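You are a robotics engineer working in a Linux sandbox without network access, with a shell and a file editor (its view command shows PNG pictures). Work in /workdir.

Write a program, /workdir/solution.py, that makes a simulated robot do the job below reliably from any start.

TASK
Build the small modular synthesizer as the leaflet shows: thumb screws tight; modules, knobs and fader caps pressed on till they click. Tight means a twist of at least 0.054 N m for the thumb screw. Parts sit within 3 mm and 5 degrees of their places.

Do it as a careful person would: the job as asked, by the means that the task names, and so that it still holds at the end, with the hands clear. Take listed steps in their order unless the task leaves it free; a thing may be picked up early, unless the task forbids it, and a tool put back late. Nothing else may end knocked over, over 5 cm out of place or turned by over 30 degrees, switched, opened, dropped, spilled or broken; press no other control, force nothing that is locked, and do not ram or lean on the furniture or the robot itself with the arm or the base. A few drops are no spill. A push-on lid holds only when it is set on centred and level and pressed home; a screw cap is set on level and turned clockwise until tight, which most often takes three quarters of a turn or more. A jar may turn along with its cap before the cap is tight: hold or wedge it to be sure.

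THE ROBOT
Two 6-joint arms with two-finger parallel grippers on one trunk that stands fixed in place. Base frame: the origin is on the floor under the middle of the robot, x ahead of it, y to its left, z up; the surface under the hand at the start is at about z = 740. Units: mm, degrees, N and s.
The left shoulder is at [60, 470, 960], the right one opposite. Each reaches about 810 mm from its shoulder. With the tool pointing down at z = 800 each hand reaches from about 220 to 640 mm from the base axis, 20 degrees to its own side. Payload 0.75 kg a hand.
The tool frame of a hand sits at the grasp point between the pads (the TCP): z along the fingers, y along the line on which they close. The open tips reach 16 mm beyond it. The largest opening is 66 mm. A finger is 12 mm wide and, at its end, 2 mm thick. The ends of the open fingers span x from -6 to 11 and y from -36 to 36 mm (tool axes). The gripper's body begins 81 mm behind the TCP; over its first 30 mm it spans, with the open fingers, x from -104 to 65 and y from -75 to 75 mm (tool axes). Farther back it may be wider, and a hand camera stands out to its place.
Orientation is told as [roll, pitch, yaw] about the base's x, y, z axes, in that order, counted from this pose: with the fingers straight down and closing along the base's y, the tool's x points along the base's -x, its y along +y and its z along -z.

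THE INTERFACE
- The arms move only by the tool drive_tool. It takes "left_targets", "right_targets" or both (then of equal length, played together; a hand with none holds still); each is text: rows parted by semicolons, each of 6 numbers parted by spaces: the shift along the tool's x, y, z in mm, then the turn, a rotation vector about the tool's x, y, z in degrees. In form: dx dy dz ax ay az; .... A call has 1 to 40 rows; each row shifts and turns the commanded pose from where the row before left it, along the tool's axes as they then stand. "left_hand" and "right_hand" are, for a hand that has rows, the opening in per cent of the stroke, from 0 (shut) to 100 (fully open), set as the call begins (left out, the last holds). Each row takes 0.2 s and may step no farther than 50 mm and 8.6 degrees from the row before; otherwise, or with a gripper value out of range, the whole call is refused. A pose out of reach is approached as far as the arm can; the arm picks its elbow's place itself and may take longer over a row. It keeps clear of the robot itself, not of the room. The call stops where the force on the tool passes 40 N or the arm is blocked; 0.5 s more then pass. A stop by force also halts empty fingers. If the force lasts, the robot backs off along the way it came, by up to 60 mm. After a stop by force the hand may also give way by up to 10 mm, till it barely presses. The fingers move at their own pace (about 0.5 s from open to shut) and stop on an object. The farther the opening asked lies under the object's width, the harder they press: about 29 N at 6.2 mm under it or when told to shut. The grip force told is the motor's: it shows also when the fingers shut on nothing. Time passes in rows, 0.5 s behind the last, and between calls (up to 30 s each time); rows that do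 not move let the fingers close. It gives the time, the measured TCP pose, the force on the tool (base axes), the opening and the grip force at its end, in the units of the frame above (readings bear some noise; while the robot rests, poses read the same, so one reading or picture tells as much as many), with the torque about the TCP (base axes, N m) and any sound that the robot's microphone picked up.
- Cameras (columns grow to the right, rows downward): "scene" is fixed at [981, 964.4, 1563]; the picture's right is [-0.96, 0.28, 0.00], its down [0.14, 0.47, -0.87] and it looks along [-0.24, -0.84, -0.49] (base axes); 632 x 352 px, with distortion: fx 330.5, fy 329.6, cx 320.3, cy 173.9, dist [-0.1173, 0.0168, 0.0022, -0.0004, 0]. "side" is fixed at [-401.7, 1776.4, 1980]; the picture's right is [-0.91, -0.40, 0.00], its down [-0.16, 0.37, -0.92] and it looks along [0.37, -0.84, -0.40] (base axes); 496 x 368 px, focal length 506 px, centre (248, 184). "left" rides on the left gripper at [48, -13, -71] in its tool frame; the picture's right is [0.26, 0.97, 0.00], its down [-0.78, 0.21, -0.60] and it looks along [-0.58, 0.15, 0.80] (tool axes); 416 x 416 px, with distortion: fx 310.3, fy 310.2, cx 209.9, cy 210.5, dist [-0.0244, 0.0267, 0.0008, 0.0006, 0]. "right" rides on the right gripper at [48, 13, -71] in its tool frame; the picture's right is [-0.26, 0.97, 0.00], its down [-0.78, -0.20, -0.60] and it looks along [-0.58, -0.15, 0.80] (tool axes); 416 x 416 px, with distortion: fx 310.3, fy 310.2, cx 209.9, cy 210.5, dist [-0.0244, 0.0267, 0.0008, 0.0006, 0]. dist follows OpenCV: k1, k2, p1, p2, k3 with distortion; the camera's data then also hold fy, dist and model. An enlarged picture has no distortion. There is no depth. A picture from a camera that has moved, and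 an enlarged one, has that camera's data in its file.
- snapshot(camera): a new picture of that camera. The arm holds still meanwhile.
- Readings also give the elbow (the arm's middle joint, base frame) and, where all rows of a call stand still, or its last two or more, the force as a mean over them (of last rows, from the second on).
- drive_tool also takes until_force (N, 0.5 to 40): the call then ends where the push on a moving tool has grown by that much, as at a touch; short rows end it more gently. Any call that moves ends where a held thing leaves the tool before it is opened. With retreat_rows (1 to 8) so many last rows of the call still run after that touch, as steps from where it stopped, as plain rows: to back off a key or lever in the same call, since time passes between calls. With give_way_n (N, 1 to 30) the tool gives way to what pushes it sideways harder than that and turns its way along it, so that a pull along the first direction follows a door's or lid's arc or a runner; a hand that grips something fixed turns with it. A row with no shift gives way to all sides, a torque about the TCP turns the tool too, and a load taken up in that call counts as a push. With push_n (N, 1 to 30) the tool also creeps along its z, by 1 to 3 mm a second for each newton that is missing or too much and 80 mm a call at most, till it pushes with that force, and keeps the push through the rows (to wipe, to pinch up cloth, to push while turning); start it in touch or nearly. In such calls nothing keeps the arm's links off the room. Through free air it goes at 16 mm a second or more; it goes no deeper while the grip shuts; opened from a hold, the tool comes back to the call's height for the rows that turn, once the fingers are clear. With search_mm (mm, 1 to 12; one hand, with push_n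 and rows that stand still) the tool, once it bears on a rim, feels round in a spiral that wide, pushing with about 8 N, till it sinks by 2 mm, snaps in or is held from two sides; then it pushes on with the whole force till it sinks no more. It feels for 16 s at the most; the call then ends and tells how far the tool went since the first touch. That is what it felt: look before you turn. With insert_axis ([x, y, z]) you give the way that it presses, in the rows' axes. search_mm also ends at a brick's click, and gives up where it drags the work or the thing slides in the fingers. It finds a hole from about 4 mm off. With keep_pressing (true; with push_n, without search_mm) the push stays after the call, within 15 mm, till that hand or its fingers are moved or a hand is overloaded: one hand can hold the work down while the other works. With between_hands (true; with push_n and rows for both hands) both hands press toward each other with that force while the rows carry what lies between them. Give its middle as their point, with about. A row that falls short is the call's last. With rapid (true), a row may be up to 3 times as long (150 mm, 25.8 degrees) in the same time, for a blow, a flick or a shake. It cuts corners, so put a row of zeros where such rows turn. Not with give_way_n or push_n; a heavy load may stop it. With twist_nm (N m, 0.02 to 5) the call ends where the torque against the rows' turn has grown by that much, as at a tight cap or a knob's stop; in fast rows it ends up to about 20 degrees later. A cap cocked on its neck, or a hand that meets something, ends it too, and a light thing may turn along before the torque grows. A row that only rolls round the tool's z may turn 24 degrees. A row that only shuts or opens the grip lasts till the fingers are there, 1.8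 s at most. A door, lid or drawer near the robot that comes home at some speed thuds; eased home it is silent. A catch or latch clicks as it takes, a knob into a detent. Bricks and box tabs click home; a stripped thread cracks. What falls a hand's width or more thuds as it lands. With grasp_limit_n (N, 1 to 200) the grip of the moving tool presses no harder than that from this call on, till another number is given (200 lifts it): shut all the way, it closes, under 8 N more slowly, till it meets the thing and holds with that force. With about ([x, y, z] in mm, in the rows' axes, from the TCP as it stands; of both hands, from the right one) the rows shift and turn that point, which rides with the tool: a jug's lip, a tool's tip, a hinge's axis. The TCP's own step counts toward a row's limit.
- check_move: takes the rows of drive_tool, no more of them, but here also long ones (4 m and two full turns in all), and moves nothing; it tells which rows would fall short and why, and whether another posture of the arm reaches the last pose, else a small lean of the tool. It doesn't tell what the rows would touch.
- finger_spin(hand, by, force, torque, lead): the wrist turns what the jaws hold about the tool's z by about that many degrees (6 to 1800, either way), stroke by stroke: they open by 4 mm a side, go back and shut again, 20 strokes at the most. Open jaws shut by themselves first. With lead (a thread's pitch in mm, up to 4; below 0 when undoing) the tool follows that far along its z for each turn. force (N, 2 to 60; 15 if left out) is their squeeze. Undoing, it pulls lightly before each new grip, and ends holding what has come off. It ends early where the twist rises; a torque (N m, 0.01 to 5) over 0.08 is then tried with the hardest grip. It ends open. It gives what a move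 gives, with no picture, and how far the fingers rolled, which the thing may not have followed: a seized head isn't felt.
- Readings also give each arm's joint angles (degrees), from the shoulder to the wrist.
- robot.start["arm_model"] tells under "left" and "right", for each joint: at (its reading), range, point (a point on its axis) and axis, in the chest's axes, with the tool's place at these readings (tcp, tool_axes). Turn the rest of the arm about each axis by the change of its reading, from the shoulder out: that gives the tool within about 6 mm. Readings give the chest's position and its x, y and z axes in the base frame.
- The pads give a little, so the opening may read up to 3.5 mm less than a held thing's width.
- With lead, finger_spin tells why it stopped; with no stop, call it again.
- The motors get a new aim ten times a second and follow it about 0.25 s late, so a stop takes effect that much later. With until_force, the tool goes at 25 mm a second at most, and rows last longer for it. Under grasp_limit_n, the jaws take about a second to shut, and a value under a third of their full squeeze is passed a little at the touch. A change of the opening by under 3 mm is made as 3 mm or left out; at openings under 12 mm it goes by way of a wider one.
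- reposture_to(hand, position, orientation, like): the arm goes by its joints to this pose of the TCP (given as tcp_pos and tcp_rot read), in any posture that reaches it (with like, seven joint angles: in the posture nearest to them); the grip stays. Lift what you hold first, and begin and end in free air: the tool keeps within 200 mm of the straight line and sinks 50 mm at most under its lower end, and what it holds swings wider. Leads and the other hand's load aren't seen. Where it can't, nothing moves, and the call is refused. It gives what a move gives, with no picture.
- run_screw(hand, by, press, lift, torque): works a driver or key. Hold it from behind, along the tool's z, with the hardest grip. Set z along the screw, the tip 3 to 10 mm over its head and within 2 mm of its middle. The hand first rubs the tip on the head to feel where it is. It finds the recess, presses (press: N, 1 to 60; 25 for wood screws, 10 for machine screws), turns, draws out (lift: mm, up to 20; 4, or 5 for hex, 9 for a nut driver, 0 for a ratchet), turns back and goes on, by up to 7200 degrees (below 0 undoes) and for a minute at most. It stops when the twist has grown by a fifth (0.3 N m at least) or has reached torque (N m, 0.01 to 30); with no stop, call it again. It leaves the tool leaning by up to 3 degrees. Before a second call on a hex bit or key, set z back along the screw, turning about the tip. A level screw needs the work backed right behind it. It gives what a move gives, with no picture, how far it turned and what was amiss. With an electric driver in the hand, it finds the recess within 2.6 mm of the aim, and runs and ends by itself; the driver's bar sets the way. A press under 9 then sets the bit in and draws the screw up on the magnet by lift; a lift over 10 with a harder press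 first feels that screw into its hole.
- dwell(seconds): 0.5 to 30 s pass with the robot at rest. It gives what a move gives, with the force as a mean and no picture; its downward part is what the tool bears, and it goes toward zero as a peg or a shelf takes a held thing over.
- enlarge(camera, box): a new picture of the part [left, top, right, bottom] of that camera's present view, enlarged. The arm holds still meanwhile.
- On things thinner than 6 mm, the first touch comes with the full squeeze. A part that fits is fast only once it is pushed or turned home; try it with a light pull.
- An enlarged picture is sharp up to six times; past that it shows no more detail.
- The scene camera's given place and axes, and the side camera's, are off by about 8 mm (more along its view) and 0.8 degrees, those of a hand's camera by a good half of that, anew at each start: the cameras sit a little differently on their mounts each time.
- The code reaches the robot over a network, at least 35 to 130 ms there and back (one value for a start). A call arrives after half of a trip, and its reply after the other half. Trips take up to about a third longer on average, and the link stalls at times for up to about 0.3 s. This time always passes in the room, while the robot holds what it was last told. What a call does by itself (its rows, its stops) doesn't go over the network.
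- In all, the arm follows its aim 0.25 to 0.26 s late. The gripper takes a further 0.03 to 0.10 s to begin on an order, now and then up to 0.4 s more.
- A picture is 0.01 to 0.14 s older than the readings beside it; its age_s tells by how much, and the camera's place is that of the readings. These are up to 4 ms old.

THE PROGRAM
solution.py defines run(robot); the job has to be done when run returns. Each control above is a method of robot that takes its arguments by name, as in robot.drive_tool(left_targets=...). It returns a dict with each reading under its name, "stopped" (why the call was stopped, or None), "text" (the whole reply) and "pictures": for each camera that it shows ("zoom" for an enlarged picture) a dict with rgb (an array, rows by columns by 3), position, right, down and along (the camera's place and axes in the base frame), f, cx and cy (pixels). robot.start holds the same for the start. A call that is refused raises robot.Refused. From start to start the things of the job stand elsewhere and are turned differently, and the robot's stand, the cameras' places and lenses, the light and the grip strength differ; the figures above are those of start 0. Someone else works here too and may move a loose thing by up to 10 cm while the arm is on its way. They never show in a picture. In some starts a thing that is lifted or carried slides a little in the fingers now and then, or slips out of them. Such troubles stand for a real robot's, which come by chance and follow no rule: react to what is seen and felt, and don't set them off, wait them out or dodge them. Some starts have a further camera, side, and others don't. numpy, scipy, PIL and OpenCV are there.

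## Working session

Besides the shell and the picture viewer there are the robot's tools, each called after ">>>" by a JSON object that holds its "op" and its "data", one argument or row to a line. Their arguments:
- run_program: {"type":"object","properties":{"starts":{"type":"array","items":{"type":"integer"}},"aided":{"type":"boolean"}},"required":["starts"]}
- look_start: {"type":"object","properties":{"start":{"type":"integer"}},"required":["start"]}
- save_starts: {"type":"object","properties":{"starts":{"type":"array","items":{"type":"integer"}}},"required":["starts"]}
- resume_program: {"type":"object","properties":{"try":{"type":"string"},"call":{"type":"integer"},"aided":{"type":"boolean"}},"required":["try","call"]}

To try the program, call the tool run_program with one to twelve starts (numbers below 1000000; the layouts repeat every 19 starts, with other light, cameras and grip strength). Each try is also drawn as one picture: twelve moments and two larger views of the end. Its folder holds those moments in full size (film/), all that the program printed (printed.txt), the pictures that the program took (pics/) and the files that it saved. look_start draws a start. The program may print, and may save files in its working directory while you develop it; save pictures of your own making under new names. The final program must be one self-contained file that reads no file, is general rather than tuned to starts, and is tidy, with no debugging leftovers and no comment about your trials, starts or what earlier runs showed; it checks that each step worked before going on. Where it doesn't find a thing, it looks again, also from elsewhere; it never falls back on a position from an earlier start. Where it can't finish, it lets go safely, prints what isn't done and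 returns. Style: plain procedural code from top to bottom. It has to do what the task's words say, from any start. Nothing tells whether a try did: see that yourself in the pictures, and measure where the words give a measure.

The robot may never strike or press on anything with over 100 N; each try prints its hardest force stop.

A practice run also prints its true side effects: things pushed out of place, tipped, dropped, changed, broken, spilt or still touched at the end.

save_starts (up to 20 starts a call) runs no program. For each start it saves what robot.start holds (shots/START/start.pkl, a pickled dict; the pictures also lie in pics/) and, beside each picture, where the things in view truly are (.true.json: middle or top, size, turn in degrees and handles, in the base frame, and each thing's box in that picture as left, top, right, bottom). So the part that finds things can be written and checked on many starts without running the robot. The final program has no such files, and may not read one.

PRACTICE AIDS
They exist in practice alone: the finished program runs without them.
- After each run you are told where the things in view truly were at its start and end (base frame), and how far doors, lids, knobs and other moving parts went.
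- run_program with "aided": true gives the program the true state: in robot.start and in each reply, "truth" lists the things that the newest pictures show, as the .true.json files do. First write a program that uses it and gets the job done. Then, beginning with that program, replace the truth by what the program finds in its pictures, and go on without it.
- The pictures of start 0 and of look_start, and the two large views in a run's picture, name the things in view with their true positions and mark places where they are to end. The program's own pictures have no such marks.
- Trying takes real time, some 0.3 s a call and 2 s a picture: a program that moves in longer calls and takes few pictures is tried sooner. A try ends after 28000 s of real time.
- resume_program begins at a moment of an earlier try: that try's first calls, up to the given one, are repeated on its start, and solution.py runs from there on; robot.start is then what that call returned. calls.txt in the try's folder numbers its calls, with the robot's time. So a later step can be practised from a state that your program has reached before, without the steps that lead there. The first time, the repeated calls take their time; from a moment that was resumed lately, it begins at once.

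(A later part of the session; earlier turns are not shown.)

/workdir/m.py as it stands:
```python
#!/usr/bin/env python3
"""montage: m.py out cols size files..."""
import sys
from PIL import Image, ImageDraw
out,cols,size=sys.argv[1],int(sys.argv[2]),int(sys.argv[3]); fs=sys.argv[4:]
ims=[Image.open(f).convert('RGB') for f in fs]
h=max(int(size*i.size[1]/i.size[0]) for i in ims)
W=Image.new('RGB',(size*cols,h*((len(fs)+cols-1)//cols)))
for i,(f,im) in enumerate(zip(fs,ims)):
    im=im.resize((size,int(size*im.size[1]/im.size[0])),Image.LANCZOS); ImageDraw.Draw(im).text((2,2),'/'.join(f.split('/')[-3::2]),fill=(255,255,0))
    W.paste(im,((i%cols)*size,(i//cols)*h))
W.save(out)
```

View /tmp/a.png

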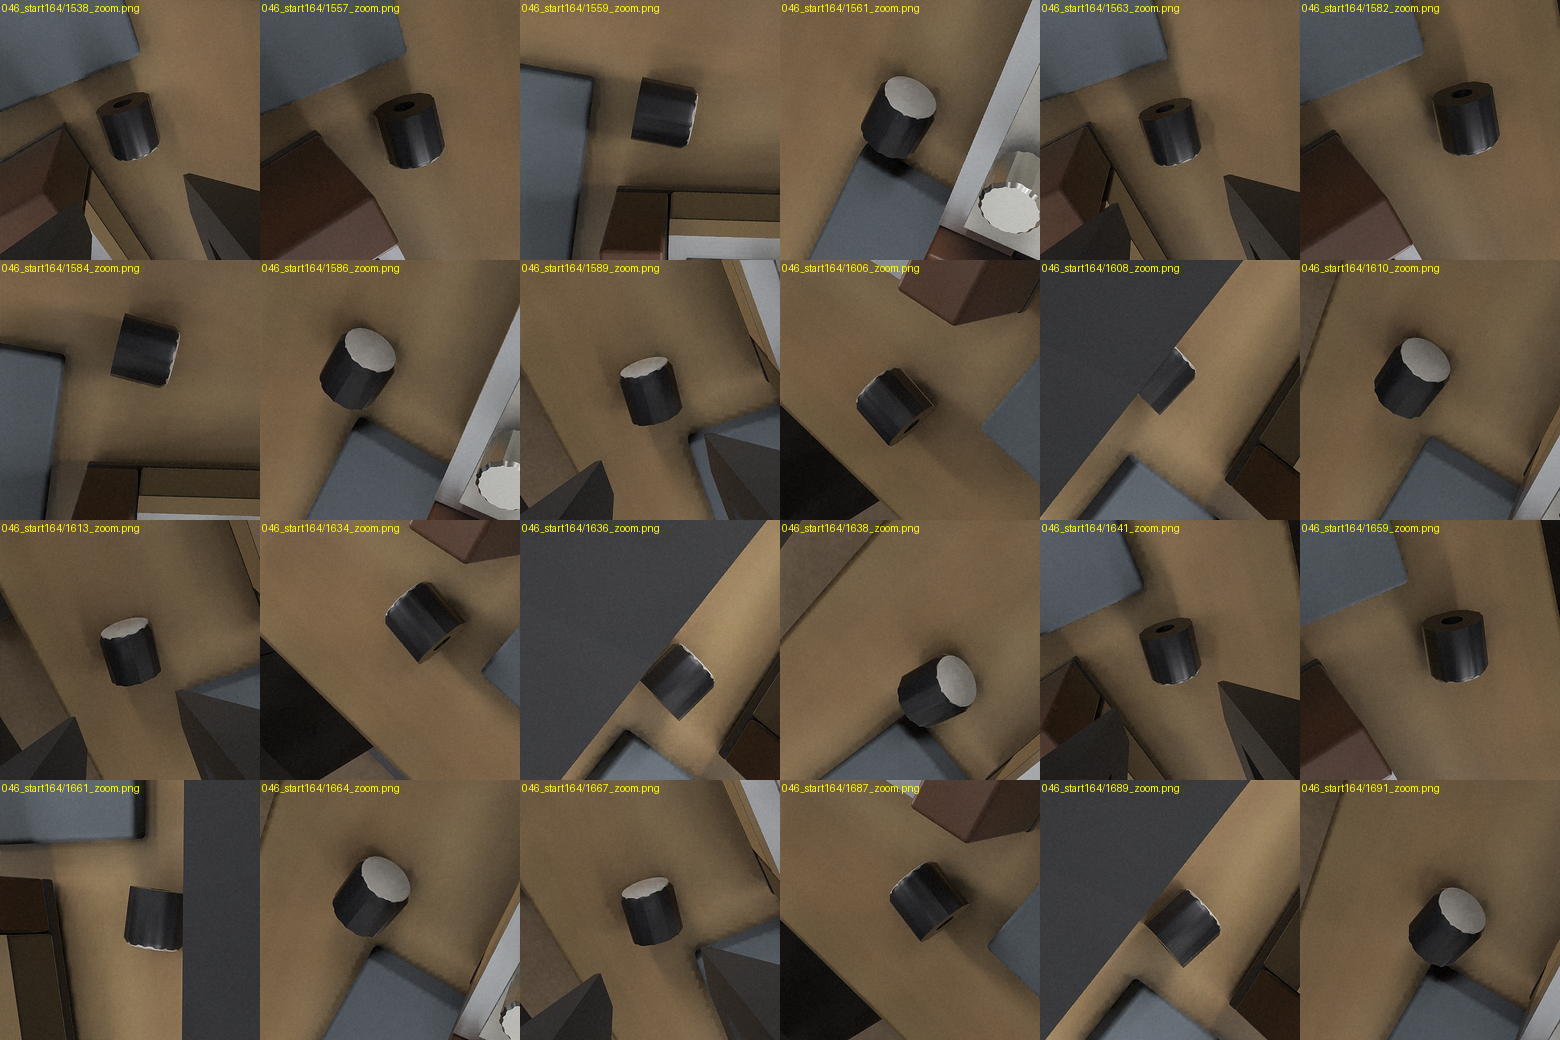

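```bash
cd /workdir && ls runs/*_start{50,88,31,12}/cp_survey.pkl 2>/dev/null; (OMP_NUM_THREADS=1 timeout 500 python3 /tmp/dry35.py 031_start88 027_start50 > /tmp/dry_c.txt 2>&1 &) ; OMP_NUM_THREADS=1 timeout 500 python3 dev/dry.py 031_start88 027_start50 > /tmp/dry_d.txt 2>&1; sleep 8; echo old; cut -c1-330 /tmp/dry_c.txt; echo new; cut -c1-330 /tmp/dry_d.txt; cat src/70_plan.py
```

```text
runs/027_start50/cp_survey.pkl
runs/031_start88/cp_survey.pkl
old
031_start88 L 12 ch:0r ch:2rl [W 2/2 336,115,-90] mo:0l mo:0l mo:0l mo:0l mo:0l [W 6/2 336,25,-82] sc:1r sc:0r sc:11rrr sc:6rr sc:8rrr kn:3rl kn:1r kn:1r kn:0r kn:0r kn:6rrr ca:0r ca:6rrr 38s
027_start50 L 12 ch:0r ch:3rl [W 2/2 336,115,-90] mo:0l mo:0l mo:0l mo:0l mo:0l [W 5/2 336,25,-82] sc:1r sc:0r sc:11rrr sc:8rr sc:9rrr kn:3r kn:1r kn:1r kn:0r kn:0r kn:7rrr ca:0r ca:6rrr 36s
new
031_start88 L 12 ch:0r ch:2rl [W 2/2 336,115,-90] mo:0l mo:0l mo:0l mo:0l mo:0l [W 6/2 336,25,-82] sc:1r sc:0r sc:11rrr sc:6rr sc:8rrr kn:3r kn:1r kn:1r kn:0r kn:0r kn:6rrr ca:0r ca:6rrr 38s
027_start50 L 12 ch:0r ch:3rl [W 2/2 336,115,-90] mo:0l mo:0l mo:0l mo:0l mo:0l [W 5/2 336,25,-82] sc:1r sc:0r sc:11rrr sc:8rr sc:9rrr kn:3r kn:1r kn:1r kn:0r kn:0r kn:7rrr ca:0r ca:6rrr 37s
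# ---------------------------------------------------------------- planning grasps

def grasps_of(family):
    """The ways to pinch a thing: the tool's poses in the thing's axes, the widths held and what each way costs."""
    along_x, along_y, along_z, leans, rows = about(2, 90), UPRIGHT, about(0, (90, -90)), range(-180, 180, 10), []
    pinches = {  # the closing line, the width, the place of the fingertips, their depth beyond it, the leans, the cost
        'module': [(about(2, yaw), 10.4, (0, 53, 9), 3, range(-50, 51, 10), 0) for yaw in (0, 180)],
        'cheek': [(along_x, 16, (0, y, z), 0, leans, abs(y) / 40) for y in range(-60, 61, 20) for z in (15, 9, -9)]
        + [(line, 46, (0, y, 0), 2, leans, abs(y) / 20) for line in along_z for y in range(-30, 31, 15)],
        'screw': [(along_y, 14, (0, 0, 0), depth, (0, *range(-175, 180, 10)), cost) for depth, cost in ((4, 0), (2, 0.3))]
        + [(along_y, 3, (0, 0, -14.5), 3.5, (-120, -110, -100, 100, 110, 120), 1.5)]
        + [(line, 24, (0, 0, -6), 3.5, (0,), 3) for line in along_z],
        'knob': [(along_y, 18, (0, 0, 0), depth, leans, cost) for depth, cost in ((3, 0), (1.5, 0.3))]
        + [(line, 16, (0, 0, 0), 3, (0,), 1) for line in along_z],
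        'cap': [(line, width, (0, 0, 0), depth, leans, cost) for line, width in zip((along_x, along_y, *along_z), (12, 18, 16, 16))
                for depth, cost in ((2.5, 0), (0.5, 0.2), (-1.5, 0.5))],
    }
    for line, width, place, depth, angles, cost in pinches[family]:
        rows += [(pose(line @ about(1, lean) @ POINTING_DOWN, place) @ pose(at=depth * Z - TIP), width, cost) for lean in angles]
    return Record(**dict(zip(('poses', 'widths', 'costs'), map(np.array, zip(*rows)))))


def twins(family):
    """The turns about its own axis that leave a thing as it was."""
    return pose(about(2, np.arange(0, 360, {'screw': 15, 'knob': 15, 'cap': 180, 'cheek': 180}.get(family, 360))))


def way_out(T):
    """The direction, as nearly up as the fingers allow, in which the tool comes and goes."""
    return unit(Z - T[2, 1] * T[:3, 1])


def surroundings(but=()):
    """The shapes and poses of the things on the table and of the robot's body."""
    things = known_things([world.left.tool, world.right.tool, *but])
    return [(thing.shape, placed(thing)) for thing in things] + [(ROBOT_BODY, pose())]


def best_opening(arm, scene, T, width):
    """The clearance of the hand on its way to a grasp, and the opening that gives it."""
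    way = shifted(T, np.array([[0], [7], [20], [45]]) * way_out(T))
    return max((min(room(arm, scene, way, width + extra).min(), 4), width + extra) for extra in (4, 7, 13))


def ill_luck(arm, tools):
    """How often, beyond the first time, the step at hand has gone wrong with the tool near each of some poses."""
    weights = [[100, 100, 100, 1], [100, 100, 100, 1], [100, 100, 100, 0.5]]
    return np.maximum(sum(norm((tools - T)[..., :3, :] * weights, axis=(-2, -1)) < 40 for T in arm.failures) - 1, 0)


def reach_costs(tools, lean_cost):
    """What poses of the tool cost each arm. Leaning and strained postures cost more, and those that keep failing."""
    lean = angle_between(tools[..., :3, 2], -Z)
    cost = np.where(lean > 75, np.inf, lean_cost * (lean / 45) ** 2)
    return np.array([cost + 1.5 * strain(angles_for(arm, tools)) + 0.5 * strain(angles_for(arm, shifted(tools, 40 * Z)))
                     + 3 * ill_luck(arm, tools) for arm in world.arms])


def station(thing, T, grasps, lean_cost=1.0, rolls=(0,), cost=0):
    """A pose of a thing, with what each grasp costs each arm there. Collisions are only looked for later."""
    rolled = pose(at=TIP) @ pose(about(0, rolls)) @ pose(at=-TIP)
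    tools = ((T @ twins(thing.family))[:, None, None] @ grasps.poses @ rolled[:, None]).reshape(-1, len(grasps.poses), 4, 4)
    cost = cost + (tools[..., 2, 1] / 0.35) ** 2 + grasps.costs / 2 + np.resize(np.abs(rolls) / 8, len(tools))[:, None]
    cost[apply(tools, HAND_BODY['corners'].reshape(-1, 3))[..., 2].min(-1) < TABLE_TOP] = np.inf
    return Record(pose=T, tools=tools, costs=cost + reach_costs(tools, lean_cost), openings={}, scene=None)


def free_spots(scene, size):
    """Places on the table to set a thing down: a roomy one for each arm, and one between them that may be narrow."""
    spots = np.insert(grid(np.arange(250, 540, 15), np.arange(-420, 421, 15)).reshape(-1, 2), 2, TABLE_TOP + 5, 1)
    gaps = np.minimum(clearance(scene, spots, size + 80), spots[:, 0] - world.edge + 20)
    reach = np.array([np.maximum(abs(norm(spots[:, :2] - arm.shoulder[:2, 3], axis=1) - 430) - 80, 0) for arm in world.arms])
    left, right = 0.4 * reach + 600 * (reach > 100)
    return [spots[np.argmax(gaps - far - 500 * (gaps < need + 12))] - 5 * Z
            for far, need in ((left, size), (right, size), (0.8 * reach.max(0), min(size, 25)))]


def free_rack_holes():
    boards = [placed(thing) for thing in known_things() if thing.family == 'board']
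    others = scenery([(thing.shape, placed(thing)) for thing in known_things() if thing.family != 'board'])
    return [hole for T in boards for hole in apply(T, RACK_HOLES) if clearance(others, hole + 8 * Z) > 10]


def way_stations(thing, grasps):
    """The poses in which a thing can be left to be grasped anew."""
    rests = {'cheek': [(UPRIGHT, 23, 0), (ON_SIDE, 8, 0), (ON_END, 70, 1), (ON_END.T, 70, 1)], 'module': [(about(0, 8), 22.2, 2)],
             'screw': [(ON_SIDE, 7, 0)]}.get(thing.family, [(R, height, 0) for R, height, _ in RESTS[thing.family][1:]])
    scene, outside = scenery(surroundings([thing, world.table])), skin(thing.shape['corners'], 15)
    poses = [(pose(about(2, yaw) @ R, spot + height * Z), cost) for spot in free_spots(scene, extent(thing)) for R, height, cost in rests
             for yaw in range(0, 360 // len(twins(thing.family)) if abs(R[2, 2]) > 0.9 else 360, 30)]
    stations = [station(thing, T, grasps, cost=cost) for T, cost in poses
                if clearance(scene, apply(T, outside)).min() > 10 and apply(T, outside)[:, 0].min() > world.edge]
    for hole in free_rack_holes() if thing.family == 'screw' else ():
        stations.append(station(thing, pose(at=hole + 8.5 * Z), grasps, cost=0.5))
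        stations[-1].costs += 1.5 * (stations[-1].tools[..., 2, 0] < -0.5)  # from the hand's low side the camera judges a hole badly
    return stations


def plan(thing, goal):
    """The first carry of the cheapest series, three at most, that brings a thing to its goal; or None."""
    grasps, around = grasps_of(thing.family), surroundings([thing])
    stations = [station(thing, placed(thing), grasps, rolls=(0,) if thing.family in ('screw', 'knob') else (0, -8, 8, -16, 16, -24, 24)),
                station(thing, goal, grasps, 6.0), *way_stations(thing, grasps)]
    costs = np.array([one.costs.min(1).ravel() for one in stations])
    for _ in range(4000):
        to_go = [costs[1]]  # for each arm and grasp, with the thing in hand and 0, 1 or 2 stops ahead
        for _ in range(2):
            to_go.append(np.min(costs[2:] + np.min(costs[2:] + to_go[-1], 1, keepdims=True) + 2, 0, initial=np.inf))
        stops = np.argmin([np.min(costs[0] + ahead) for ahead in to_go])
        if np.min(costs[0] + to_go[stops]) == np.inf:
            break
        steps, at = [], 0
        for left in range(stops, -1, -1):
            hold = np.argmin(costs[at] + to_go[left])
            then = 2 + np.argmin(costs[2:, hold] + np.min(costs[2:] + to_go[left - 1], 1)) if left else 1
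            steps, at = steps + [(at, hold), (then, hold)], then
        ends = []
        for at, hold in steps:
            one, (side, grasp) = stations[at], divmod(hold, len(grasps.poses))
            key = side, one.costs[side, :, grasp].argmin(), grasp
            if key in one.openings:
                ends.append(Record(arm=world.arms[side], tool=one.tools[key[1:]], opening=one.openings[key], target=one.pose,
                                   grasp=grasps.poses[grasp], width=grasps.widths[grasp]))
                continue
            one.scene = one.scene or scenery(around + [(thing.shape, one.pose)])
            gap, one.openings[key] = best_opening(world.arms[side], one.scene, one.tools[key[1:]], grasps.widths[grasp])
            one.costs[key] += np.inf if gap < 0.4 else 0.5 * max(3 - gap, 0) ** 2 + 3 * max(1.8 - gap, 0)
            costs[at] = one.costs.min(1).ravel()
        if len(ends) == len(steps):
            log_plan(thing, ends, np.min(costs[0] + to_go[stops]), sum(len(one.openings) for one in stations))  # dev
            return Record(**{**vars(ends[0]), 'target': ends[1].tool @ inv(ends[1].grasp), 'release': ends[1].opening, 'final': stops == 0})
    return None
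```

```bash
cd /workdir && ls runs/046_start165/pics/*.png | wc -l; ls runs/046_start165/pics/*.png | sort -V | xargs -n1 basename | sed -n '95,150p' | tr '\n' ' '; python3 m.py /tmp/a.png 6 260 $(ls runs/046_start165/pics/*.png | sort -V | sed -n '120,143p')
```

```text
540
216_zoom.png 218_zoom.png 220_right.png 223_zoom.png 225_zoom.png 227_right.png 229_right.png 231_zoom.png 234_zoom.png 236_zoom.png 238_zoom.png 240_zoom.png 242_zoom.png 245_zoom.png 247_zoom.png 249_zoom.png 251_zoom.png 253_zoom.png 255_zoom.png 258_zoom.png 260_zoom.png 262_zoom.png 264_zoom.png 266_right.png 268_right.png 271_zoom.png 273_zoom.png 276_zoom.png 278_zoom.png 280_zoom.png 283_zoom.png 285_zoom.png 287_zoom.png 289_zoom.png 291_zoom.png 293_zoom.png 296_zoom.png 298_zoom.png 300_right.png 308_right.png 311_right.png 316_right.png 329_right.png 333_right.png 335_right.png 346_right.png 354_right.png 359_right.png 368_right.png 372_left.png 380_left.png 389_zoom.png 391_zoom.png 393_right.png 397_zoom.png 399_zoom.png 
```

View /tmp/a.png

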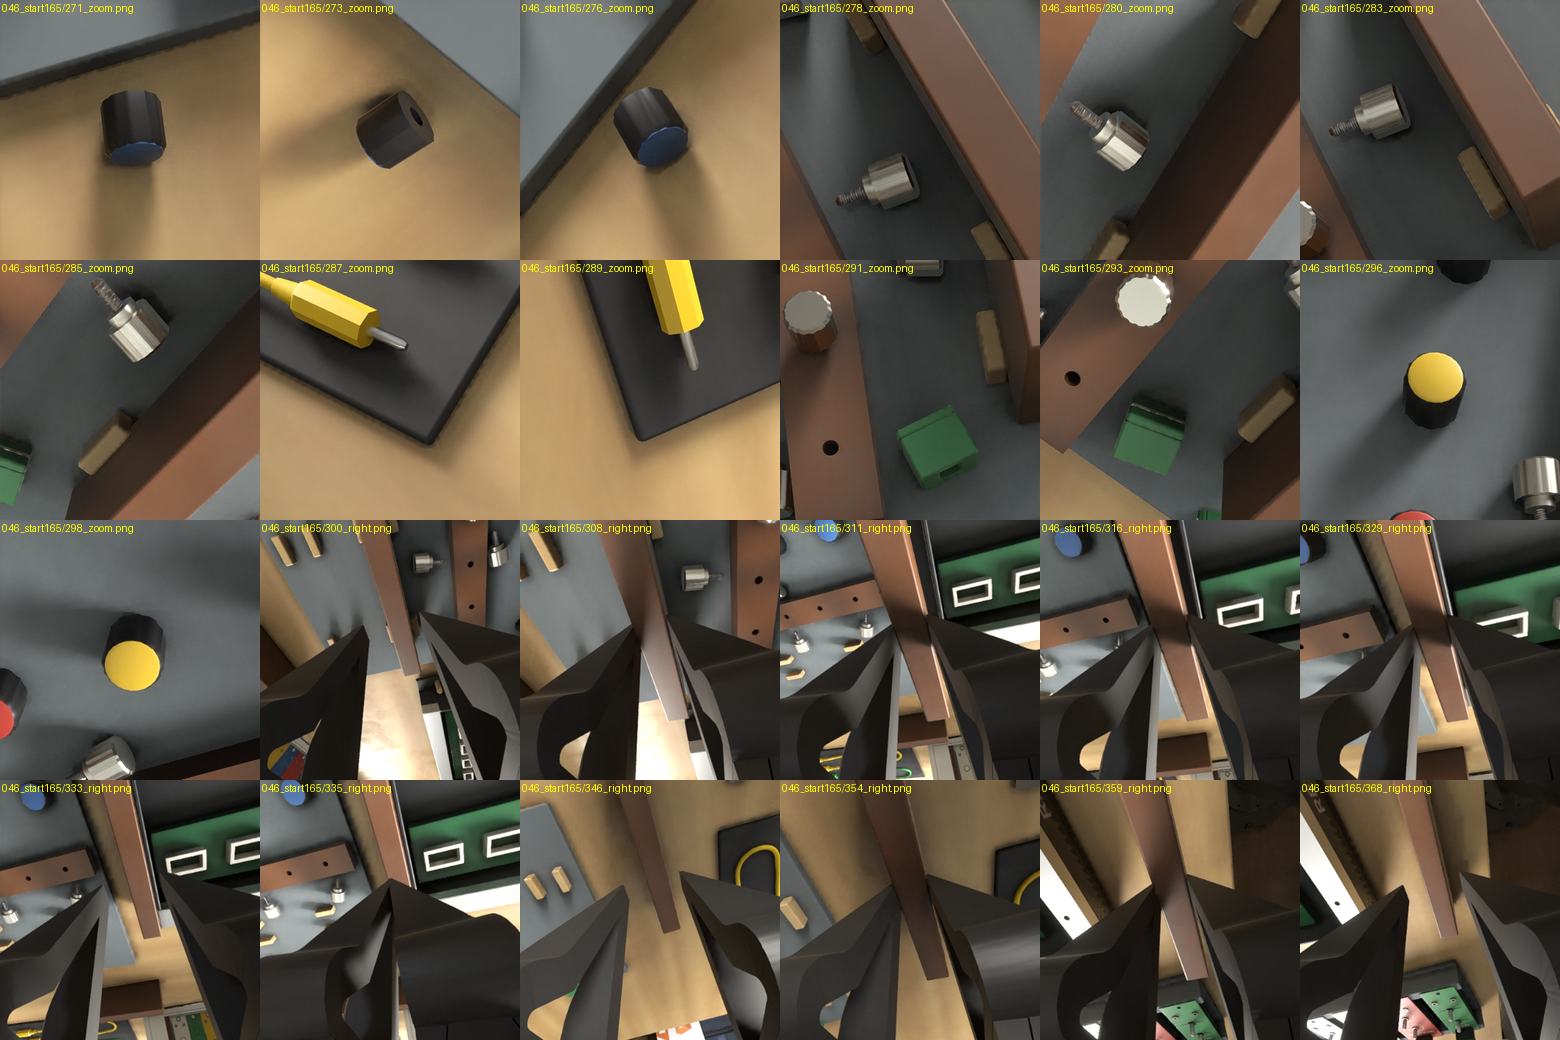

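```bash
cd /workdir
python3 m.py /tmp/a.png 6 260 $(ls runs/046_start165/pics/*.png | sort -V | sed -n '144,161p'); sed -n '378,390p' runs/046_start165/calls.txt; tail -12 runs/046_start165/calls.txt
```

```text
378 560.1 s drive_tool
379 560.2 s snapshot
380 563.2 s drive_tool
381 563.3 s snapshot
382 566.5 s drive_tool
383 566.5 s snapshot
384 569.0 s drive_tool
385 569.1 s snapshot
386 572.7 s drive_tool
387 572.8 s snapshot
388 577.7 s drive_tool
389 577.8 s snapshot
390 580.9 s drive_tool
1211 1963.1 s drive_tool
1212 1964.1 s drive_tool
1213 1965.1 s drive_tool
1214 1966.0 s drive_tool
1215 1967.1 s drive_tool
1216 1968.0 s drive_tool
1217 1969.0 s drive_tool
1218 1970.6 s drive_tool
1219 1972.9 s drive_tool
1220 1973.0 s snapshot
1221 1974.7 s drive_tool
1222 1976.6 s drive_tool
```

View /tmp/a.png

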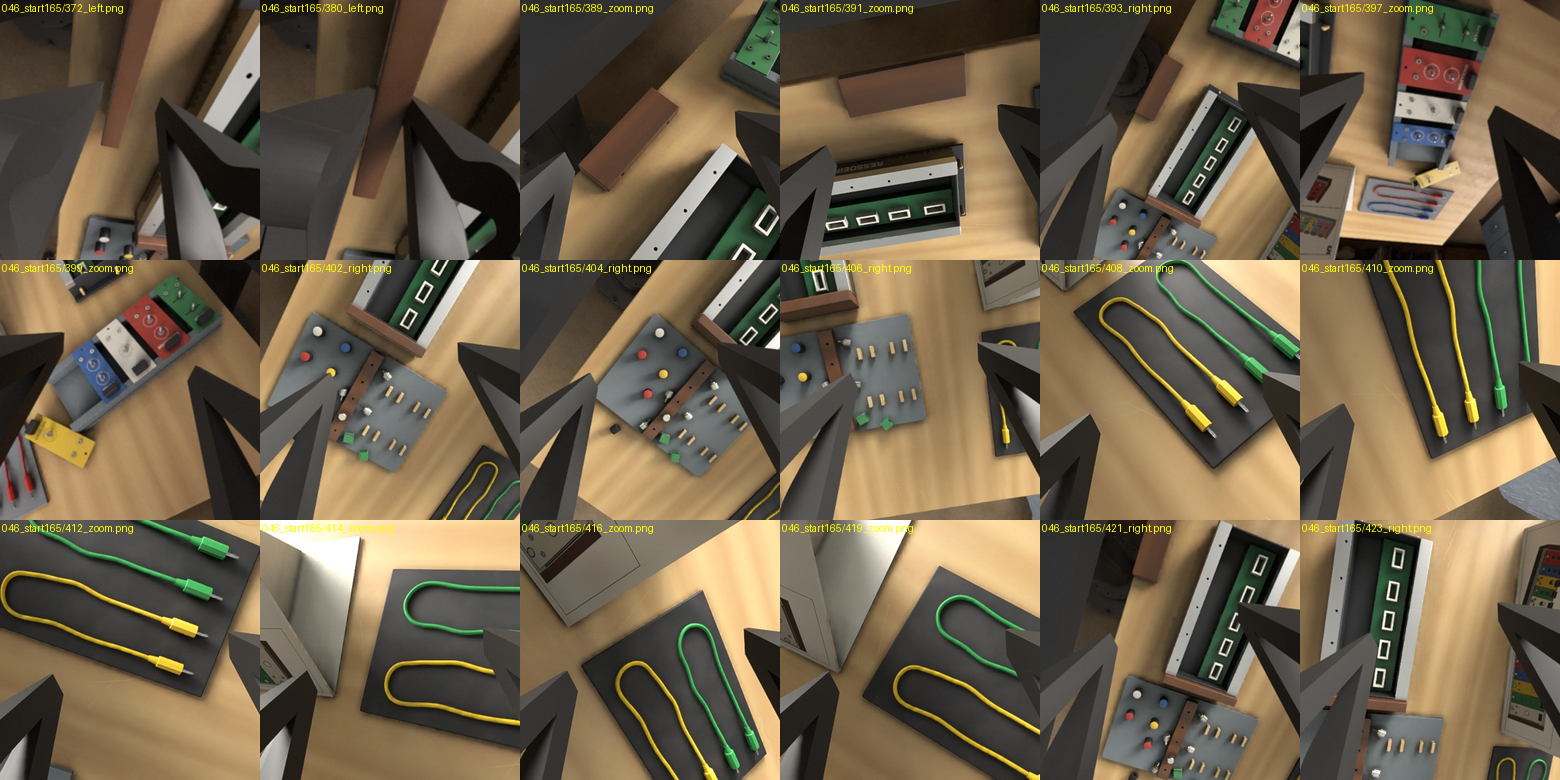

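```bash
cd /workdir && cat src/60_find.py src/65_survey.py
```

```text
# ---------------------------------------------------------------- finding things in a picture

UPRIGHT, ON_SIDE, ON_END, OVERTURNED = np.eye(3), about(1, 90), about(0, 90), about(1, 180)
ANY, HALF, FINE, ROUND = range(0, 360, 30), range(0, 180, 30), range(0, 360, 12), (0,)
RESTS = {  # the paints to look for, then the ways to lie: the turn, the height of the origin and the yaws to try
    'case': (['pcb', 'red', 'blue', 'yellow', 'green'], (UPRIGHT, 0, FINE)),
    'board': (['board'], (UPRIGHT, 0, FINE)), 'holder': (['holder'], (UPRIGHT, 0, FINE[:15])),
    'module': (MODULES, (UPRIGHT, 36, FINE), *((turn(tilt), 24, ANY) for tilt in (11 * X, -25 * X, 25 * Y, -25 * Y))),
    'cheek': (['walnut'], (UPRIGHT, 28, FINE[:15]), (ON_SIDE, 12, FINE[:15]), (ON_END, 70, FINE[:15])),
    'screw': (['steel'], (UPRIGHT, 8.5, ROUND), (ON_SIDE, 7, ANY), (OVERTURNED, 5.5, ROUND)),
    'knob': (MODULES, (UPRIGHT, 8, ROUND), (ON_SIDE, 8.7, ANY), (OVERTURNED, 8, ROUND)),
    'cap': (['green'], (UPRIGHT, 8, HALF), (ON_SIDE, 6, ANY), (ON_END, 9, ANY), (OVERTURNED, 8, HALF)),
}
FURNISHINGS = ('case', 'board', 'holder', 'leaflet')


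def extent(thing):
    return min(norm(thing.shape['corners'], axis=-1).max(), 15 if thing.family == 'screw' else 999)


def leeway(thing, mm):
    """The doubt of a thing whose outline is uncertain by some mm. The large ones stand flat on the table."""
    doubt = np.repeat([mm, min(mm / extent(thing) / DEG, 12)], 3)
    return np.minimum(doubt, [99, 99, 0.1, 0.03, 0.03, 99]) if thing.family in FURNISHINGS else doubt


def evidence(view, thing):
    """For each paint, how much better than the other known things it explains each pixel; and their distance."""
    scene, maps = scene_of(known_things([thing]), view), likeness(view)
    depth, first, _ = rendered(view, scene, grid(np.arange(0.5, view.size[0], 2), np.arange(0.5, view.size[1], 2)))
    depth, paint = (cv2.resize(np.float32(image), tuple(view.size), interpolation=cv2.INTER_NEAREST)
                    for image in (depth, scene['paint'][first]))
    near = np.array([cv2.dilate(np.uint8(paint == k), np.ones((5, 5))) for k in range(len(PAINTS))])
    explained, shown = np.max(maps * near, 0), 1 - near[[PAINTS.index('finger'), PAINTS.index('paper')]].max(0)
    if thing.family == 'screw':  # steel is as grey as the board, but it glints
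        grey = np.log(view.rgb.mean(-1) + 25)
        glint = cv2.morphologyEx(grey, cv2.MORPH_GRADIENT, np.ones((5, 5))) * (cv2.dilate(near.sum(0, np.uint8), np.ones((3, 3))) == 1)
        explained = explained / (1 + (cv2.blur(glint, (5, 5)) / 0.2) ** 4)
    gains = (maps - explained) * shown
    keys = [k for k in set(thing.shape['paint']) if PAINTS[k] in RESTS[thing.family][0]]
    heat = np.maximum(gains[keys].max(0), 0.7 * gains[PAINTS.index('black')] if thing.family == 'knob' else 0).clip(0)
    return Record(view=view, scene=scene, key=keys[0], heat=heat, maps=np.r_[gains, -heat[None]], depth=depth,
                  strange=np.float32(explained < 0.35) * shown)


def outline(clues, thing, T, stride):
    """The pixels and paints of a thing at T where it isn't hidden, with a rim of pixels of paint -1."""
    view = clues.view
    corners = np.clip(project(view, apply(T, thing.shape['corners'].reshape(-1, 3))), -view.size, 2 * view.size)
    pixels = grid(*(np.arange(low - stride, high + 2 * stride, stride) for low, high in zip(corners.min(0), corners.max(0))))
    scene = scenery([(thing.shape, T)])
    depth, first, facing = rendered(view, scene, pixels)
    shows = (cv2.dilate(np.uint8(first >= 0), np.ones((3, 3))) > 0) & ((first < 0) | (depth < colours_at(clues.depth, pixels) + 12))
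    shows &= ~mirrors_table(scene, first, facing, rays_of(view, pixels))
    return pixels[shows], np.where(first >= 0, thing.shape['paint'][first], -1)[shows]


def match(clues, thing, T, fineness=20, steps=0):
    """The area (mm2) that a thing explains at T or, with steps, at the best level shift from there; and that pose."""
    view = clues.view
    away = T[:3, 3] - view.camera[:3, 3]
    size = extent(thing) / fineness
    stride = view.focal[0] * size / max(away @ view.camera[:3, 2], 40)
    pixels, paint = outline(clues, thing, T, stride)
    if len(paint) == 0:
        return 0.0, T
    shifts = stride * grid(np.arange(-steps, steps + 1), np.arange(-steps, steps + 1)).reshape(-1, 1, 2)
    scores = looked_up(clues.maps, paint, pixels + shifts) * len(paint) * size ** 2
    ray = rays_of(view, project(view, T[:3, 3]) + shifts[scores.argmax(), 0])
    return scores.max(), pose(T[:3, :3], view.camera[:3, 3] + ray * away[2] / ray[2]) if steps else T


def ground(scene, point):
    """The height of the first surface under a point."""
    return point[2] - cast(scene, point, -Z[None])[0][0]


def rested(scene, thing, T):
    """The pose T, but with the thing on the ground, and a small one upright or level, if it nearly is so."""
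    square = unit(T[:3, 2] * (Z if abs(T[2, 2]) > 0.7 else X + Y))
    if extent(thing) < 30 and angle_between(T[:3, 2], square) < 13:
        T = nudged(T, np.r_[0, 0, 0, np.cross(T[:3, 2], square) / DEG])
    gap = apply(T, thing.shape['marks'][:, :3])[:, 2].min() - ground(scene, T[:3, 3] + 5 * Z)
    return shifted(T, -gap * Z) if abs(gap) < (6.5 if extent(thing) < 30 else 4.5) else T


def sightings(clues, thing, around, radius, most=4):
    """For each spot within a radius around a point where the thing may be, its likely poses; the best first."""
    view, eye, found = clues.view, clues.view.camera[:3, 3], []
    size = view.focal[0] * extent(thing) / norm(around - eye)
    points = eye + rays_of(view, grid(*map(np.arange, view.size))) * (clues.depth[..., None] - min(extent(thing), 30))
    heat = cv2.blur(clues.heat, (int(0.8 * size) + 1,) * 2) * (norm((points - around)[..., :2], axis=-1) < radius)
    if extent(thing) < 30:  # a small part stands out from known ground; mats and the floor don't
        heat *= np.clip((0.34 - cv2.blur(clues.strange, (int(6 * size),) * 2, borderType=cv2.BORDER_REPLICATE)) / 0.12, 0, 1)
    for _ in range(most):
        row, column = np.unravel_index(heat.argmax(), heat.shape)
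        if heat[row, column] < 0.06:
            break
        cv2.circle(heat, (int(column), int(row)), int(1.3 * size), 0, -1)
        seed = points[row, column]
        floor = ground(clues.scene, seed + 12 * Z) if extent(thing) < 30 else TABLE_TOP
        options = []
        for R, height, yaws in RESTS[thing.family][1:]:
            step = np.ptp(yaws[:2])
            ring = [match(clues, thing, pose(about(2, yaw) @ R, (*seed[:2], floor + height)), 9, 6) for yaw in yaws]
            peaks = [one for k, one in enumerate(ring) if one[0] >= max(ring[k - 1][0], ring[(k + 1) % len(ring)][0])]
            for _, T in sorted(peaks, key=lambda one: -one[0])[:2]:
                for fineness, yaw in ((18, step / 3), (30, step / 8)):
                    score, T = max((match(clues, thing, nudged(T, [0, 0, 0, 0, 0, s * yaw]), fineness, 2) for s in (-1, 0, 1)),
                                   key=lambda one: one[0])
                options.append((score, T))
        found.append(sorted(options, key=lambda one: -one[0]))
    found.sort(key=lambda options: -options[0][0])
    return [[T for score, T in options[:7] if score > 0.4 * options[0][0]]
            for options in found if options[0][0] > 0.04 * extent(thing) ** 2]


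def trial_fit(thing, all_clues, T, free):
    """Fits the thing to all views from a pose, free or kept to its ground.
    Gives the pose with the share of its edges and its area found."""
    saved, supports, doubt = belief(), [], leeway(thing, 3 + extent(thing) / 12)
    if not free:
        T, doubt = rested(all_clues[0].scene, thing, T), np.minimum(doubt, leeway(thing, 1) * [99, 99, 1, 1, 1, 99])
    put(thing, T, doubt)
    for clues in all_clues:
        fit(clues.view, [thing], 25)
        supports += [] if thing.support is None else [thing.support]
    T, thing.known = placed(thing), False
    restore(saved)
    area = np.mean([match(clues, thing, T, 30)[0] for clues in all_clues]) / extent(thing) ** 2
    on_its_tip = thing.family == 'screw' and T[2, 2] > 0.5 and T[2, 3] < TABLE_TOP + 25  # there are no holes that low
    return Record(pose=T, support=np.mean(supports or 0) * (not on_its_tip), area=area, free=free)


def best_first(fits):
    largest = max(0.01, *(one.area for one in fits))
    return sorted(fits, key=lambda one: 0.06 * one.free - one.support - one.area / largest)


def best_pose(thing, all_clues, options):
    """The best fit from some poses. A small thing is then tried there lying in every direction as well."""
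    ways = (False,) if thing.family in FURNISHINGS else (False, True)
    fits = best_first([trial_fit(thing, all_clues, T, free) for T in options for free in ways])
    if extent(thing) < 30:
        fits = best_first(fits + [trial_fit(thing, all_clues, T, False) for T in pose(about(2, ANY) @ ON_SIDE, fits[0].pose[:3, 3])])
    log_fits(thing, all_clues, fits)  # dev
    return fits[0]


# ---------------------------------------------------------------- looking round the table

OVERVIEW = 380.0  # distance of the camera for a wide view


def slanted(bearing, lean=30):
    return about(2, bearing) @ about(1, lean) @ Z


def look(arm, point, distance=OVERVIEW, direction=Z, size=None):
    """Aims the camera, takes a picture and updates the model from it."""
    park(other_arm(arm))
    aim_camera(arm, point, distance, direction)
    view = picture(arm) if size is None else picture(arm, point, size)
    observe(view)
    log_view(view, 'look')  # dev
    return frozen(view)


def table_spots(arm):
    """Points whose wide views cover an arm's half of the table."""
    return [np.array([x, y * arm.out, TABLE_TOP]) for x, y in ((450, 250), (320, 330), (570, 330), (320, 120), (520, 60), (430, 470))]


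def silhouettes(views):
    """A view of the fingers alone, dark on bright: in the mean of several views all else is warmer in colour."""
    red, _, blue = np.moveaxis(np.mean([view.rgb for view in views], 0) + 12, -1, 0)
    warmth = red - blue * np.percentile(red / blue, 10)
    rgb = 40 + warmth[..., None] / np.percentile(warmth, 70) * PAINT['table']
    return Record(**{**vars(views[0]), 'rgb': np.float32(rgb), 'fingers': {}})


def fit_fingers(arm, blends):
    """Fits the camera's place on the hand to views of the fingers at known openings. Tells how well they match."""
    saved, fits = belief(), []
    for depth in range(-22, 25, 2):
        restore(saved)
        shifts, scores, supports = np.insert(grid(*[np.arange(-14, 14.1, 0.5)] * 2).reshape(-1, 2), 2, depth, 1), 0, []
        for view, width in blends:
            set_fingers(arm, width)
            view.camera = placed(arm.camera)
            edges, light = visible_edges(view, [world.table, *arm.fingers], arm.fingers), view.rgb[..., 0].clip(40, 110)
            points = edges.point - (shifts @ view.camera[:3, :3].T)[:, None]
            scores = scores + sum(s * colours_at(light, project(view, points + 0.6 * s * edges.across)).mean(1) for s in SIGNS)
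        arm.camera.pose = arm.camera.pose @ pose(at=shifts[scores.argmax()])
        for view, width in blends:
            set_fingers(arm, width)
            fit(view, arm.fingers, 12, things=[world.table, *arm.fingers])
            supports += [finger.support or 0 for finger in arm.fingers]
        fits.append((np.mean(supports), belief()))
    support, best = max(fits, key=lambda one: one[0])
    restore(best)
    log('fingers', arm.name, ''.join('%d' % (9.9 * one[0]) for one in fits), arm.camera.pose[:3, 3])  # dev
    return support


def learn_fingers(arm):
    """Finds how the camera sits on the hand, from the fingers at two openings. Gives some wide views of the table's middle."""
    wide, narrow = [], []
    for x, y in ((330, 400), (420, 250), (300, 150), (450, 60), (330, -20), (470, -30)):
        aim_camera(arm, np.array([x, y * arm.out, TABLE_TOP]), OVERVIEW)
        wide.append((picture(arm), arm.width))
        set_grip(arm, 20)
        narrow.append((picture(arm), arm.width))
    if fit_fingers(arm, [(silhouettes(views), np.mean(widths)) for views, widths in (zip(*narrow), zip(*wide))]) < 0.7:
        raise Mishap('the fingers are not made out')
    set_fingers(arm, narrow[-1][1])
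    return [frozen(view) for view, _ in wide[3:]]


def learn_joints(arm):
    """Finds the errors of an arm's readings from views of the case from several sides."""
    supports = []
    for along, distance, bearing, lean in ((0, 380, 0, 0), (0, 330, 180, 30), (-40, 280, 90, 35), (40, 280, 135, 15), (-80, 240, -90, 10)):
        aim_camera(arm, apply(placed(world.case), (along * arm.out, 0, 30)), distance, slanted(bearing * arm.out, lean))
        view = picture(arm)
        fit(view, landmarks(), 10, picture_shift(view))
        log_view(view, 'joints')  # dev
        supports.append(world.case.support or 0)
    return min(supports) > 0.6


def find_case(arm, views):
    """Finds the case with an arm whose errors aren't known yet, and learns them on it."""
    case, middle = world.case, np.array([430, 0, TABLE_TOP])
    for view in views:
        for options in sightings(evidence(view, case), case, middle, 300, 2)[:1]:
            saved = belief()
            aim_camera(arm, apply(options[0], 30 * Z), OVERVIEW + 40)
            near = picture(arm)
            clues = evidence(frozen(near), case)
            options = sum(sightings(clues, case, options[0][:3, 3], 120, 2), options[:1])
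            put(case, best_pose(case, [clues], options).pose, leeway(case, 80))
            fit(near, [case], 8)
            if learn_joints(arm):
                return True
            restore(saved)
            case.known = False
    return False


def shows_colour(thing, all_clues, T):
    """Whether a knob's coloured top shows in one of the views."""
    for clues in all_clues:
        pixels, paint = outline(clues, thing, T, 2)
        top = paint == clues.key
        if top.sum() > 0.08 * len(top) and looked_up(clues.maps, clues.key, pixels[top]) > 0.15:
            return True
    return False


def shows_holes(all_clues, T):
    """Above or below 0 as the views show dowel holes, or none, in the underside of a cheek at T."""
    score, patch = 0, np.insert(grid(np.arange(-3.5, 4), np.arange(-4, 5)).reshape(-1, 2), 2, -23, 1)
    for view in (clues.view for clues in all_clues):
        if -T[:3, 2] @ unit(view.camera[:3, 3] - apply(T, -23 * Z)) > 0.2:
            pixels = project(view, apply(T, np.array([patch + y * Y for y in (-45, 45, -25, 0, 25)])))
            light = np.log(colours_at(view.rgb, pixels).mean(-1) + 12).min(1)
            score += np.clip(np.median(light[2:]) - light[:2].max(), 0, 0.3) - 0.15
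    log('holes', heading(T[:3, 2]).round(), round(score, 2))  # dev
    return score


def credible(thing, all_clues, best, plainly):
    """Whether a fit is good enough. A screw isn't sunk in anything, and around a small part on the table there is wood, not a mat."""
    point, circle = best.pose[:3, 3], about(2, FINE)[:, :, 0] * np.reshape((20, 24, 28), (3, 1, 1))
    strange = np.mean([colours_at(clues.strange, project(clues.view, point + circle @ clues.view.camera[:3, :3].T)) for clues in all_clues])
    on_mat = extent(thing) < 30 and point[2] < TABLE_TOP + 13 and strange > 0.3
    sunk = thing.family == 'screw' and clearance(all_clues[0].scene, point) < 3.5
    needed = 0.58 if plainly else {'screw': 0.45, 'board': 0.35}.get(thing.family, 0.52)
    return not on_mat and not sunk and best.area > 0.08 and best.support > needed


def examine(arm, thing, T, plainly=False):
    """Looks closely, from two or three sides, for the thing near pose T, and takes it to be there if it fits."""
    size, point, all_clues, options = extent(thing), T[:3, 3], [], [T]
    thing.known, thing.missed, bearing = False, False, heading(arm.shoulder[:3, 3] - point)
    sides = [slanted(bearing + 60, 25), slanted(bearing - 60, 30)]
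    for side in sides:
        all_clues.append(evidence(look(arm, point, max(200 + size, 2.2 * size), side, 30 + 3.2 * size), thing))
        options += sum(sightings(all_clues[-1], thing, point, 10 + size / 2, 1), [])
        if len(all_clues) < 2:
            continue
        best = best_pose(thing, all_clues, options)
        if not credible(thing, all_clues, best, plainly):
            return False
        rivals = [other for other in world.things
                  if other.family == thing.family == 'knob' and other.name != thing.name and not other.known and other.seat is None]
        if abs(best.pose[2, 2]) < 0.7 and len(sides) < 4 and max(best.pose[:3, 2] @ one for one in sides) < 0.45:
            sides.append(slanted(heading(best.pose[:3, 2]), 45))
            options = [best.pose]
        elif thing.family == 'cheek':
            put(thing, max(best.pose @ pose(about(0, (0, 180))), key=lambda T: shows_holes(all_clues, T)), leeway(thing, 1.5))
        elif not rivals or shows_colour(thing, all_clues, best.pose):
            put(thing, best.pose, leeway(thing, 0.7 + size / 100))
    return thing.known


def find(arm, thing, views, plainly=False, first=()):
    """Searches for a thing in the wide views at hand, then in new ones, which are added to them.
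    With plainly, it only tries the first views and what clearly shows in them."""
    spots, tried = [*first, *table_spots(arm)], []
    for k in range(2 if plainly else 2 * len(spots)):
        spot = spots[k % len(spots)]
        if k == len(views):
            views.append(look(arm, spot, OVERVIEW, slanted(100 * k, 25 * (k >= len(spots)))))
        if thing.family not in FURNISHINGS:
            find_moved()
        clues = evidence(views[k], thing)
        for options in sightings(clues, thing, spot, 240)[:2]:
            point = options[0][:3, 3]
            if plainly and thing.family == 'knob' and not shows_colour(thing, [clues], options[0]):
                continue
            taken = any(norm(point - placed(other)[:3, 3]) < 9 for other in known_things() if extent(other) < 30)
            if point[0] > world.edge and not taken and all(norm(point - other) > extent(thing) for other in tried):
                tried.append(point)
                if examine(arm, thing, options[0], plainly):
                    return True
    return False


def nearest_arm(point):
    return min(world.arms, key=lambda arm: norm(arm.shoulder[:3, 3] - point))


def find_again(thing):
    """Looks for a thing where it was last, then around there, then on all of the table."""
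    T = placed(thing)
    arm = nearest_arm(T[:3, 3])
    last = [T[:3, 3]] if T[0, 3] > world.edge else []
    return (last and examine(arm, thing, T)) or find(arm, thing, [], first=last) or find(other_arm(arm), thing, [])


def find_moved():
    """Looks for the furnishings that were missed at their places. What stood on one is taken to have gone along."""
    for base in [thing for thing in world.things if thing.family in FURNISHINGS and thing.missed]:
        outer = base.shape['corners'][0].max(0)[:2]
        load = [thing for thing in known_things([world.table]) if thing.parent is None and thing.family not in FURNISHINGS
                and np.all(abs((inv(placed(base)) @ placed(thing))[:2, 3]) < outer)]
        for thing in load:
            put(thing, placed(thing), 0, base)
        found = find_again(base)
        log('FOUND AGAIN', found, where(base))  # dev
        for thing in load:
            put(thing, placed(thing), leeway(thing, 1.5))
        base.known, base.missed = True, base is world.case and not found
    if world.case.missed:
        raise Mishap('the case is lost')


def find_table_edge(views):
    """The table's near edge is where, with nothing on it, its top sharply ends against the darker floor.
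    The robot's own beam makes such a line too, but a nearer one."""
    trials, ys, scores = grid(np.arange(130, 400, 2.0), np.arange(-0.06, 0.061, 0.006)).reshape(-1, 2), np.arange(-350, 351, 10), 0
    lines = np.stack(np.broadcast_arrays(trials[:, :1] + trials[:, 1:] * ys, ys, TABLE_TOP), -1)
    for view in views:
        scene, light = scene_of(known_things(), view), np.log(cv2.blur(view.rgb.mean(-1), (3, 3)) + 12)
        first = rendered(view, scene, grid(np.arange(0, view.size[0], 4), np.arange(0, view.size[1], 4)))[1]
        bare = cv2.resize(cv2.erode(np.float32(scene['paint'][first] == PAINTS.index('table')), np.ones((5, 5))), tuple(view.size))
        inner, outer = (project(view, lines + 4 * s * X) for s in (1, -1))
        contrast = np.clip((colours_at(light, inner) - colours_at(light, outer)) / 0.2 - 0.5, 0, 1) * in_picture(view, outer)
        scores = scores + np.sum(contrast * (colours_at(bare * likeness(view)[PAINTS.index('table')], inner) > 0.3), 1)
    farthest = trials[scores >= 0.55 * scores.max(), 0].max()
    middle, slant = trials[np.argmax(scores * (trials[:, 0] > farthest - 15))]
    world.edge = max(middle + 200 * abs(slant), NEAREST)
    log('edge', middle, round(slant, 3), scores.max(), scores[abs(trials[:, 0] - middle) > 25].max())  # dev
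    return scores.max() > 15


def find_leaflet(views):
    """The leaflet only has to be kept clear of. Around it all is warmer in colour or darker."""
    border = np.r_[np.linspace((-200, -96, 1), (200, -96, 1), 24),
                   *(np.linspace((210 * s, -91, 10), (210 * s, 30, 250), 12) for s in SIGNS)]
    outward = np.repeat([-Y, -X, X], [24, 12, 12], 0)
    best = np.array([720.0, 0, -90])
    for stride in (1, 0.3):
        trials = best + stride * np.array(list(itertools.product(range(-90, 91, 10), range(-200, 201, 20), range(-24, 25, 3))))
        poses, scores = pose(about(2, trials[:, 2]), trials * [1, 1, 0] + TABLE_TOP * Z), 0
        for view in views:
            pixels = [project(view, apply(poses, border + s * 11 * stride * outward)) for s in (1, -1)]
            change = np.subtract(*(colours_at(np.log(cv2.blur(view.rgb, (3, 3)) + 12), side) for side in pixels))
            contrast = np.maximum((change[..., 0] - change[..., 2]) / 0.12 * (change[..., 2] < 0.3), -change[..., 2] / 0.8)
            scores = scores + np.mean(np.clip(contrast, 0, 1) * in_picture(view, pixels[0]), 1)
        best = trials[scores.argmax()]
    put(new_thing('leaflet'), poses[scores.argmax()], 0)
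    log('leaflet', best, scores.max())  # dev
    return scores.max() > 0.8


def find_holder(arm):
    """The holder is under those modules that lie level and in line."""
    holder = new_thing('holder')
    poses = np.array([placed(thing) for thing in known_things() if thing.family == 'module'] or [pose()])
    T = poses[np.argmin(cdist(poses[:, :3, 3], poses[:, :3, 3]).sum(1))]
    T = pose(about(2, heading(T[:3, 0])), (*T[:2, 3], TABLE_TOP))
    if not examine(arm, holder, T):
        put(holder, T, leeway(holder, 5))


def survey():
    """Learns the arms' errors and finds every thing."""
    left, right = world.left, world.right
    world.case = new_thing('case')
    park(right)
    if not find_case(left, learn_fingers(left)):
        raise Mishap('the case is not found')
    if not find_leaflet([look(left, np.array([600, y, TABLE_TOP]), 480, slanted(180, 30)) for y in (-100, 130)]):
        raise Mishap('the leaflet is not found')
    views = []
    for colour in MODULES:
        find(left, new_thing(colour + ' module'), views)
    find_holder(left)
    park(left)
    learn_fingers(right)
    if not learn_joints(right):
        raise Mishap('the two arms see the case at different places')
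    views = []
    if not find(right, new_thing('board'), views):
        raise Mishap('the board is not found')
    if not find_table_edge([look(right, np.array([260, y, TABLE_TOP]), OVERVIEW, slanted(0, 10)) for y in (-150, 0)]):
        raise Mishap("the table's edge is not found")
    knobs = [colour + ' knob' for colour in MODULES if colour != 'green' for _ in MODULES[colour][2]]
    parts = [new_thing(kind) for kind in ['cheek'] * 2 + knobs + ['cap'] * 2 + ['screw'] * 5]
    for plainly in (True, False):
        for part in parts:
            if not part.known:
                find(right, part, views, plainly and extent(part) < 30)
```

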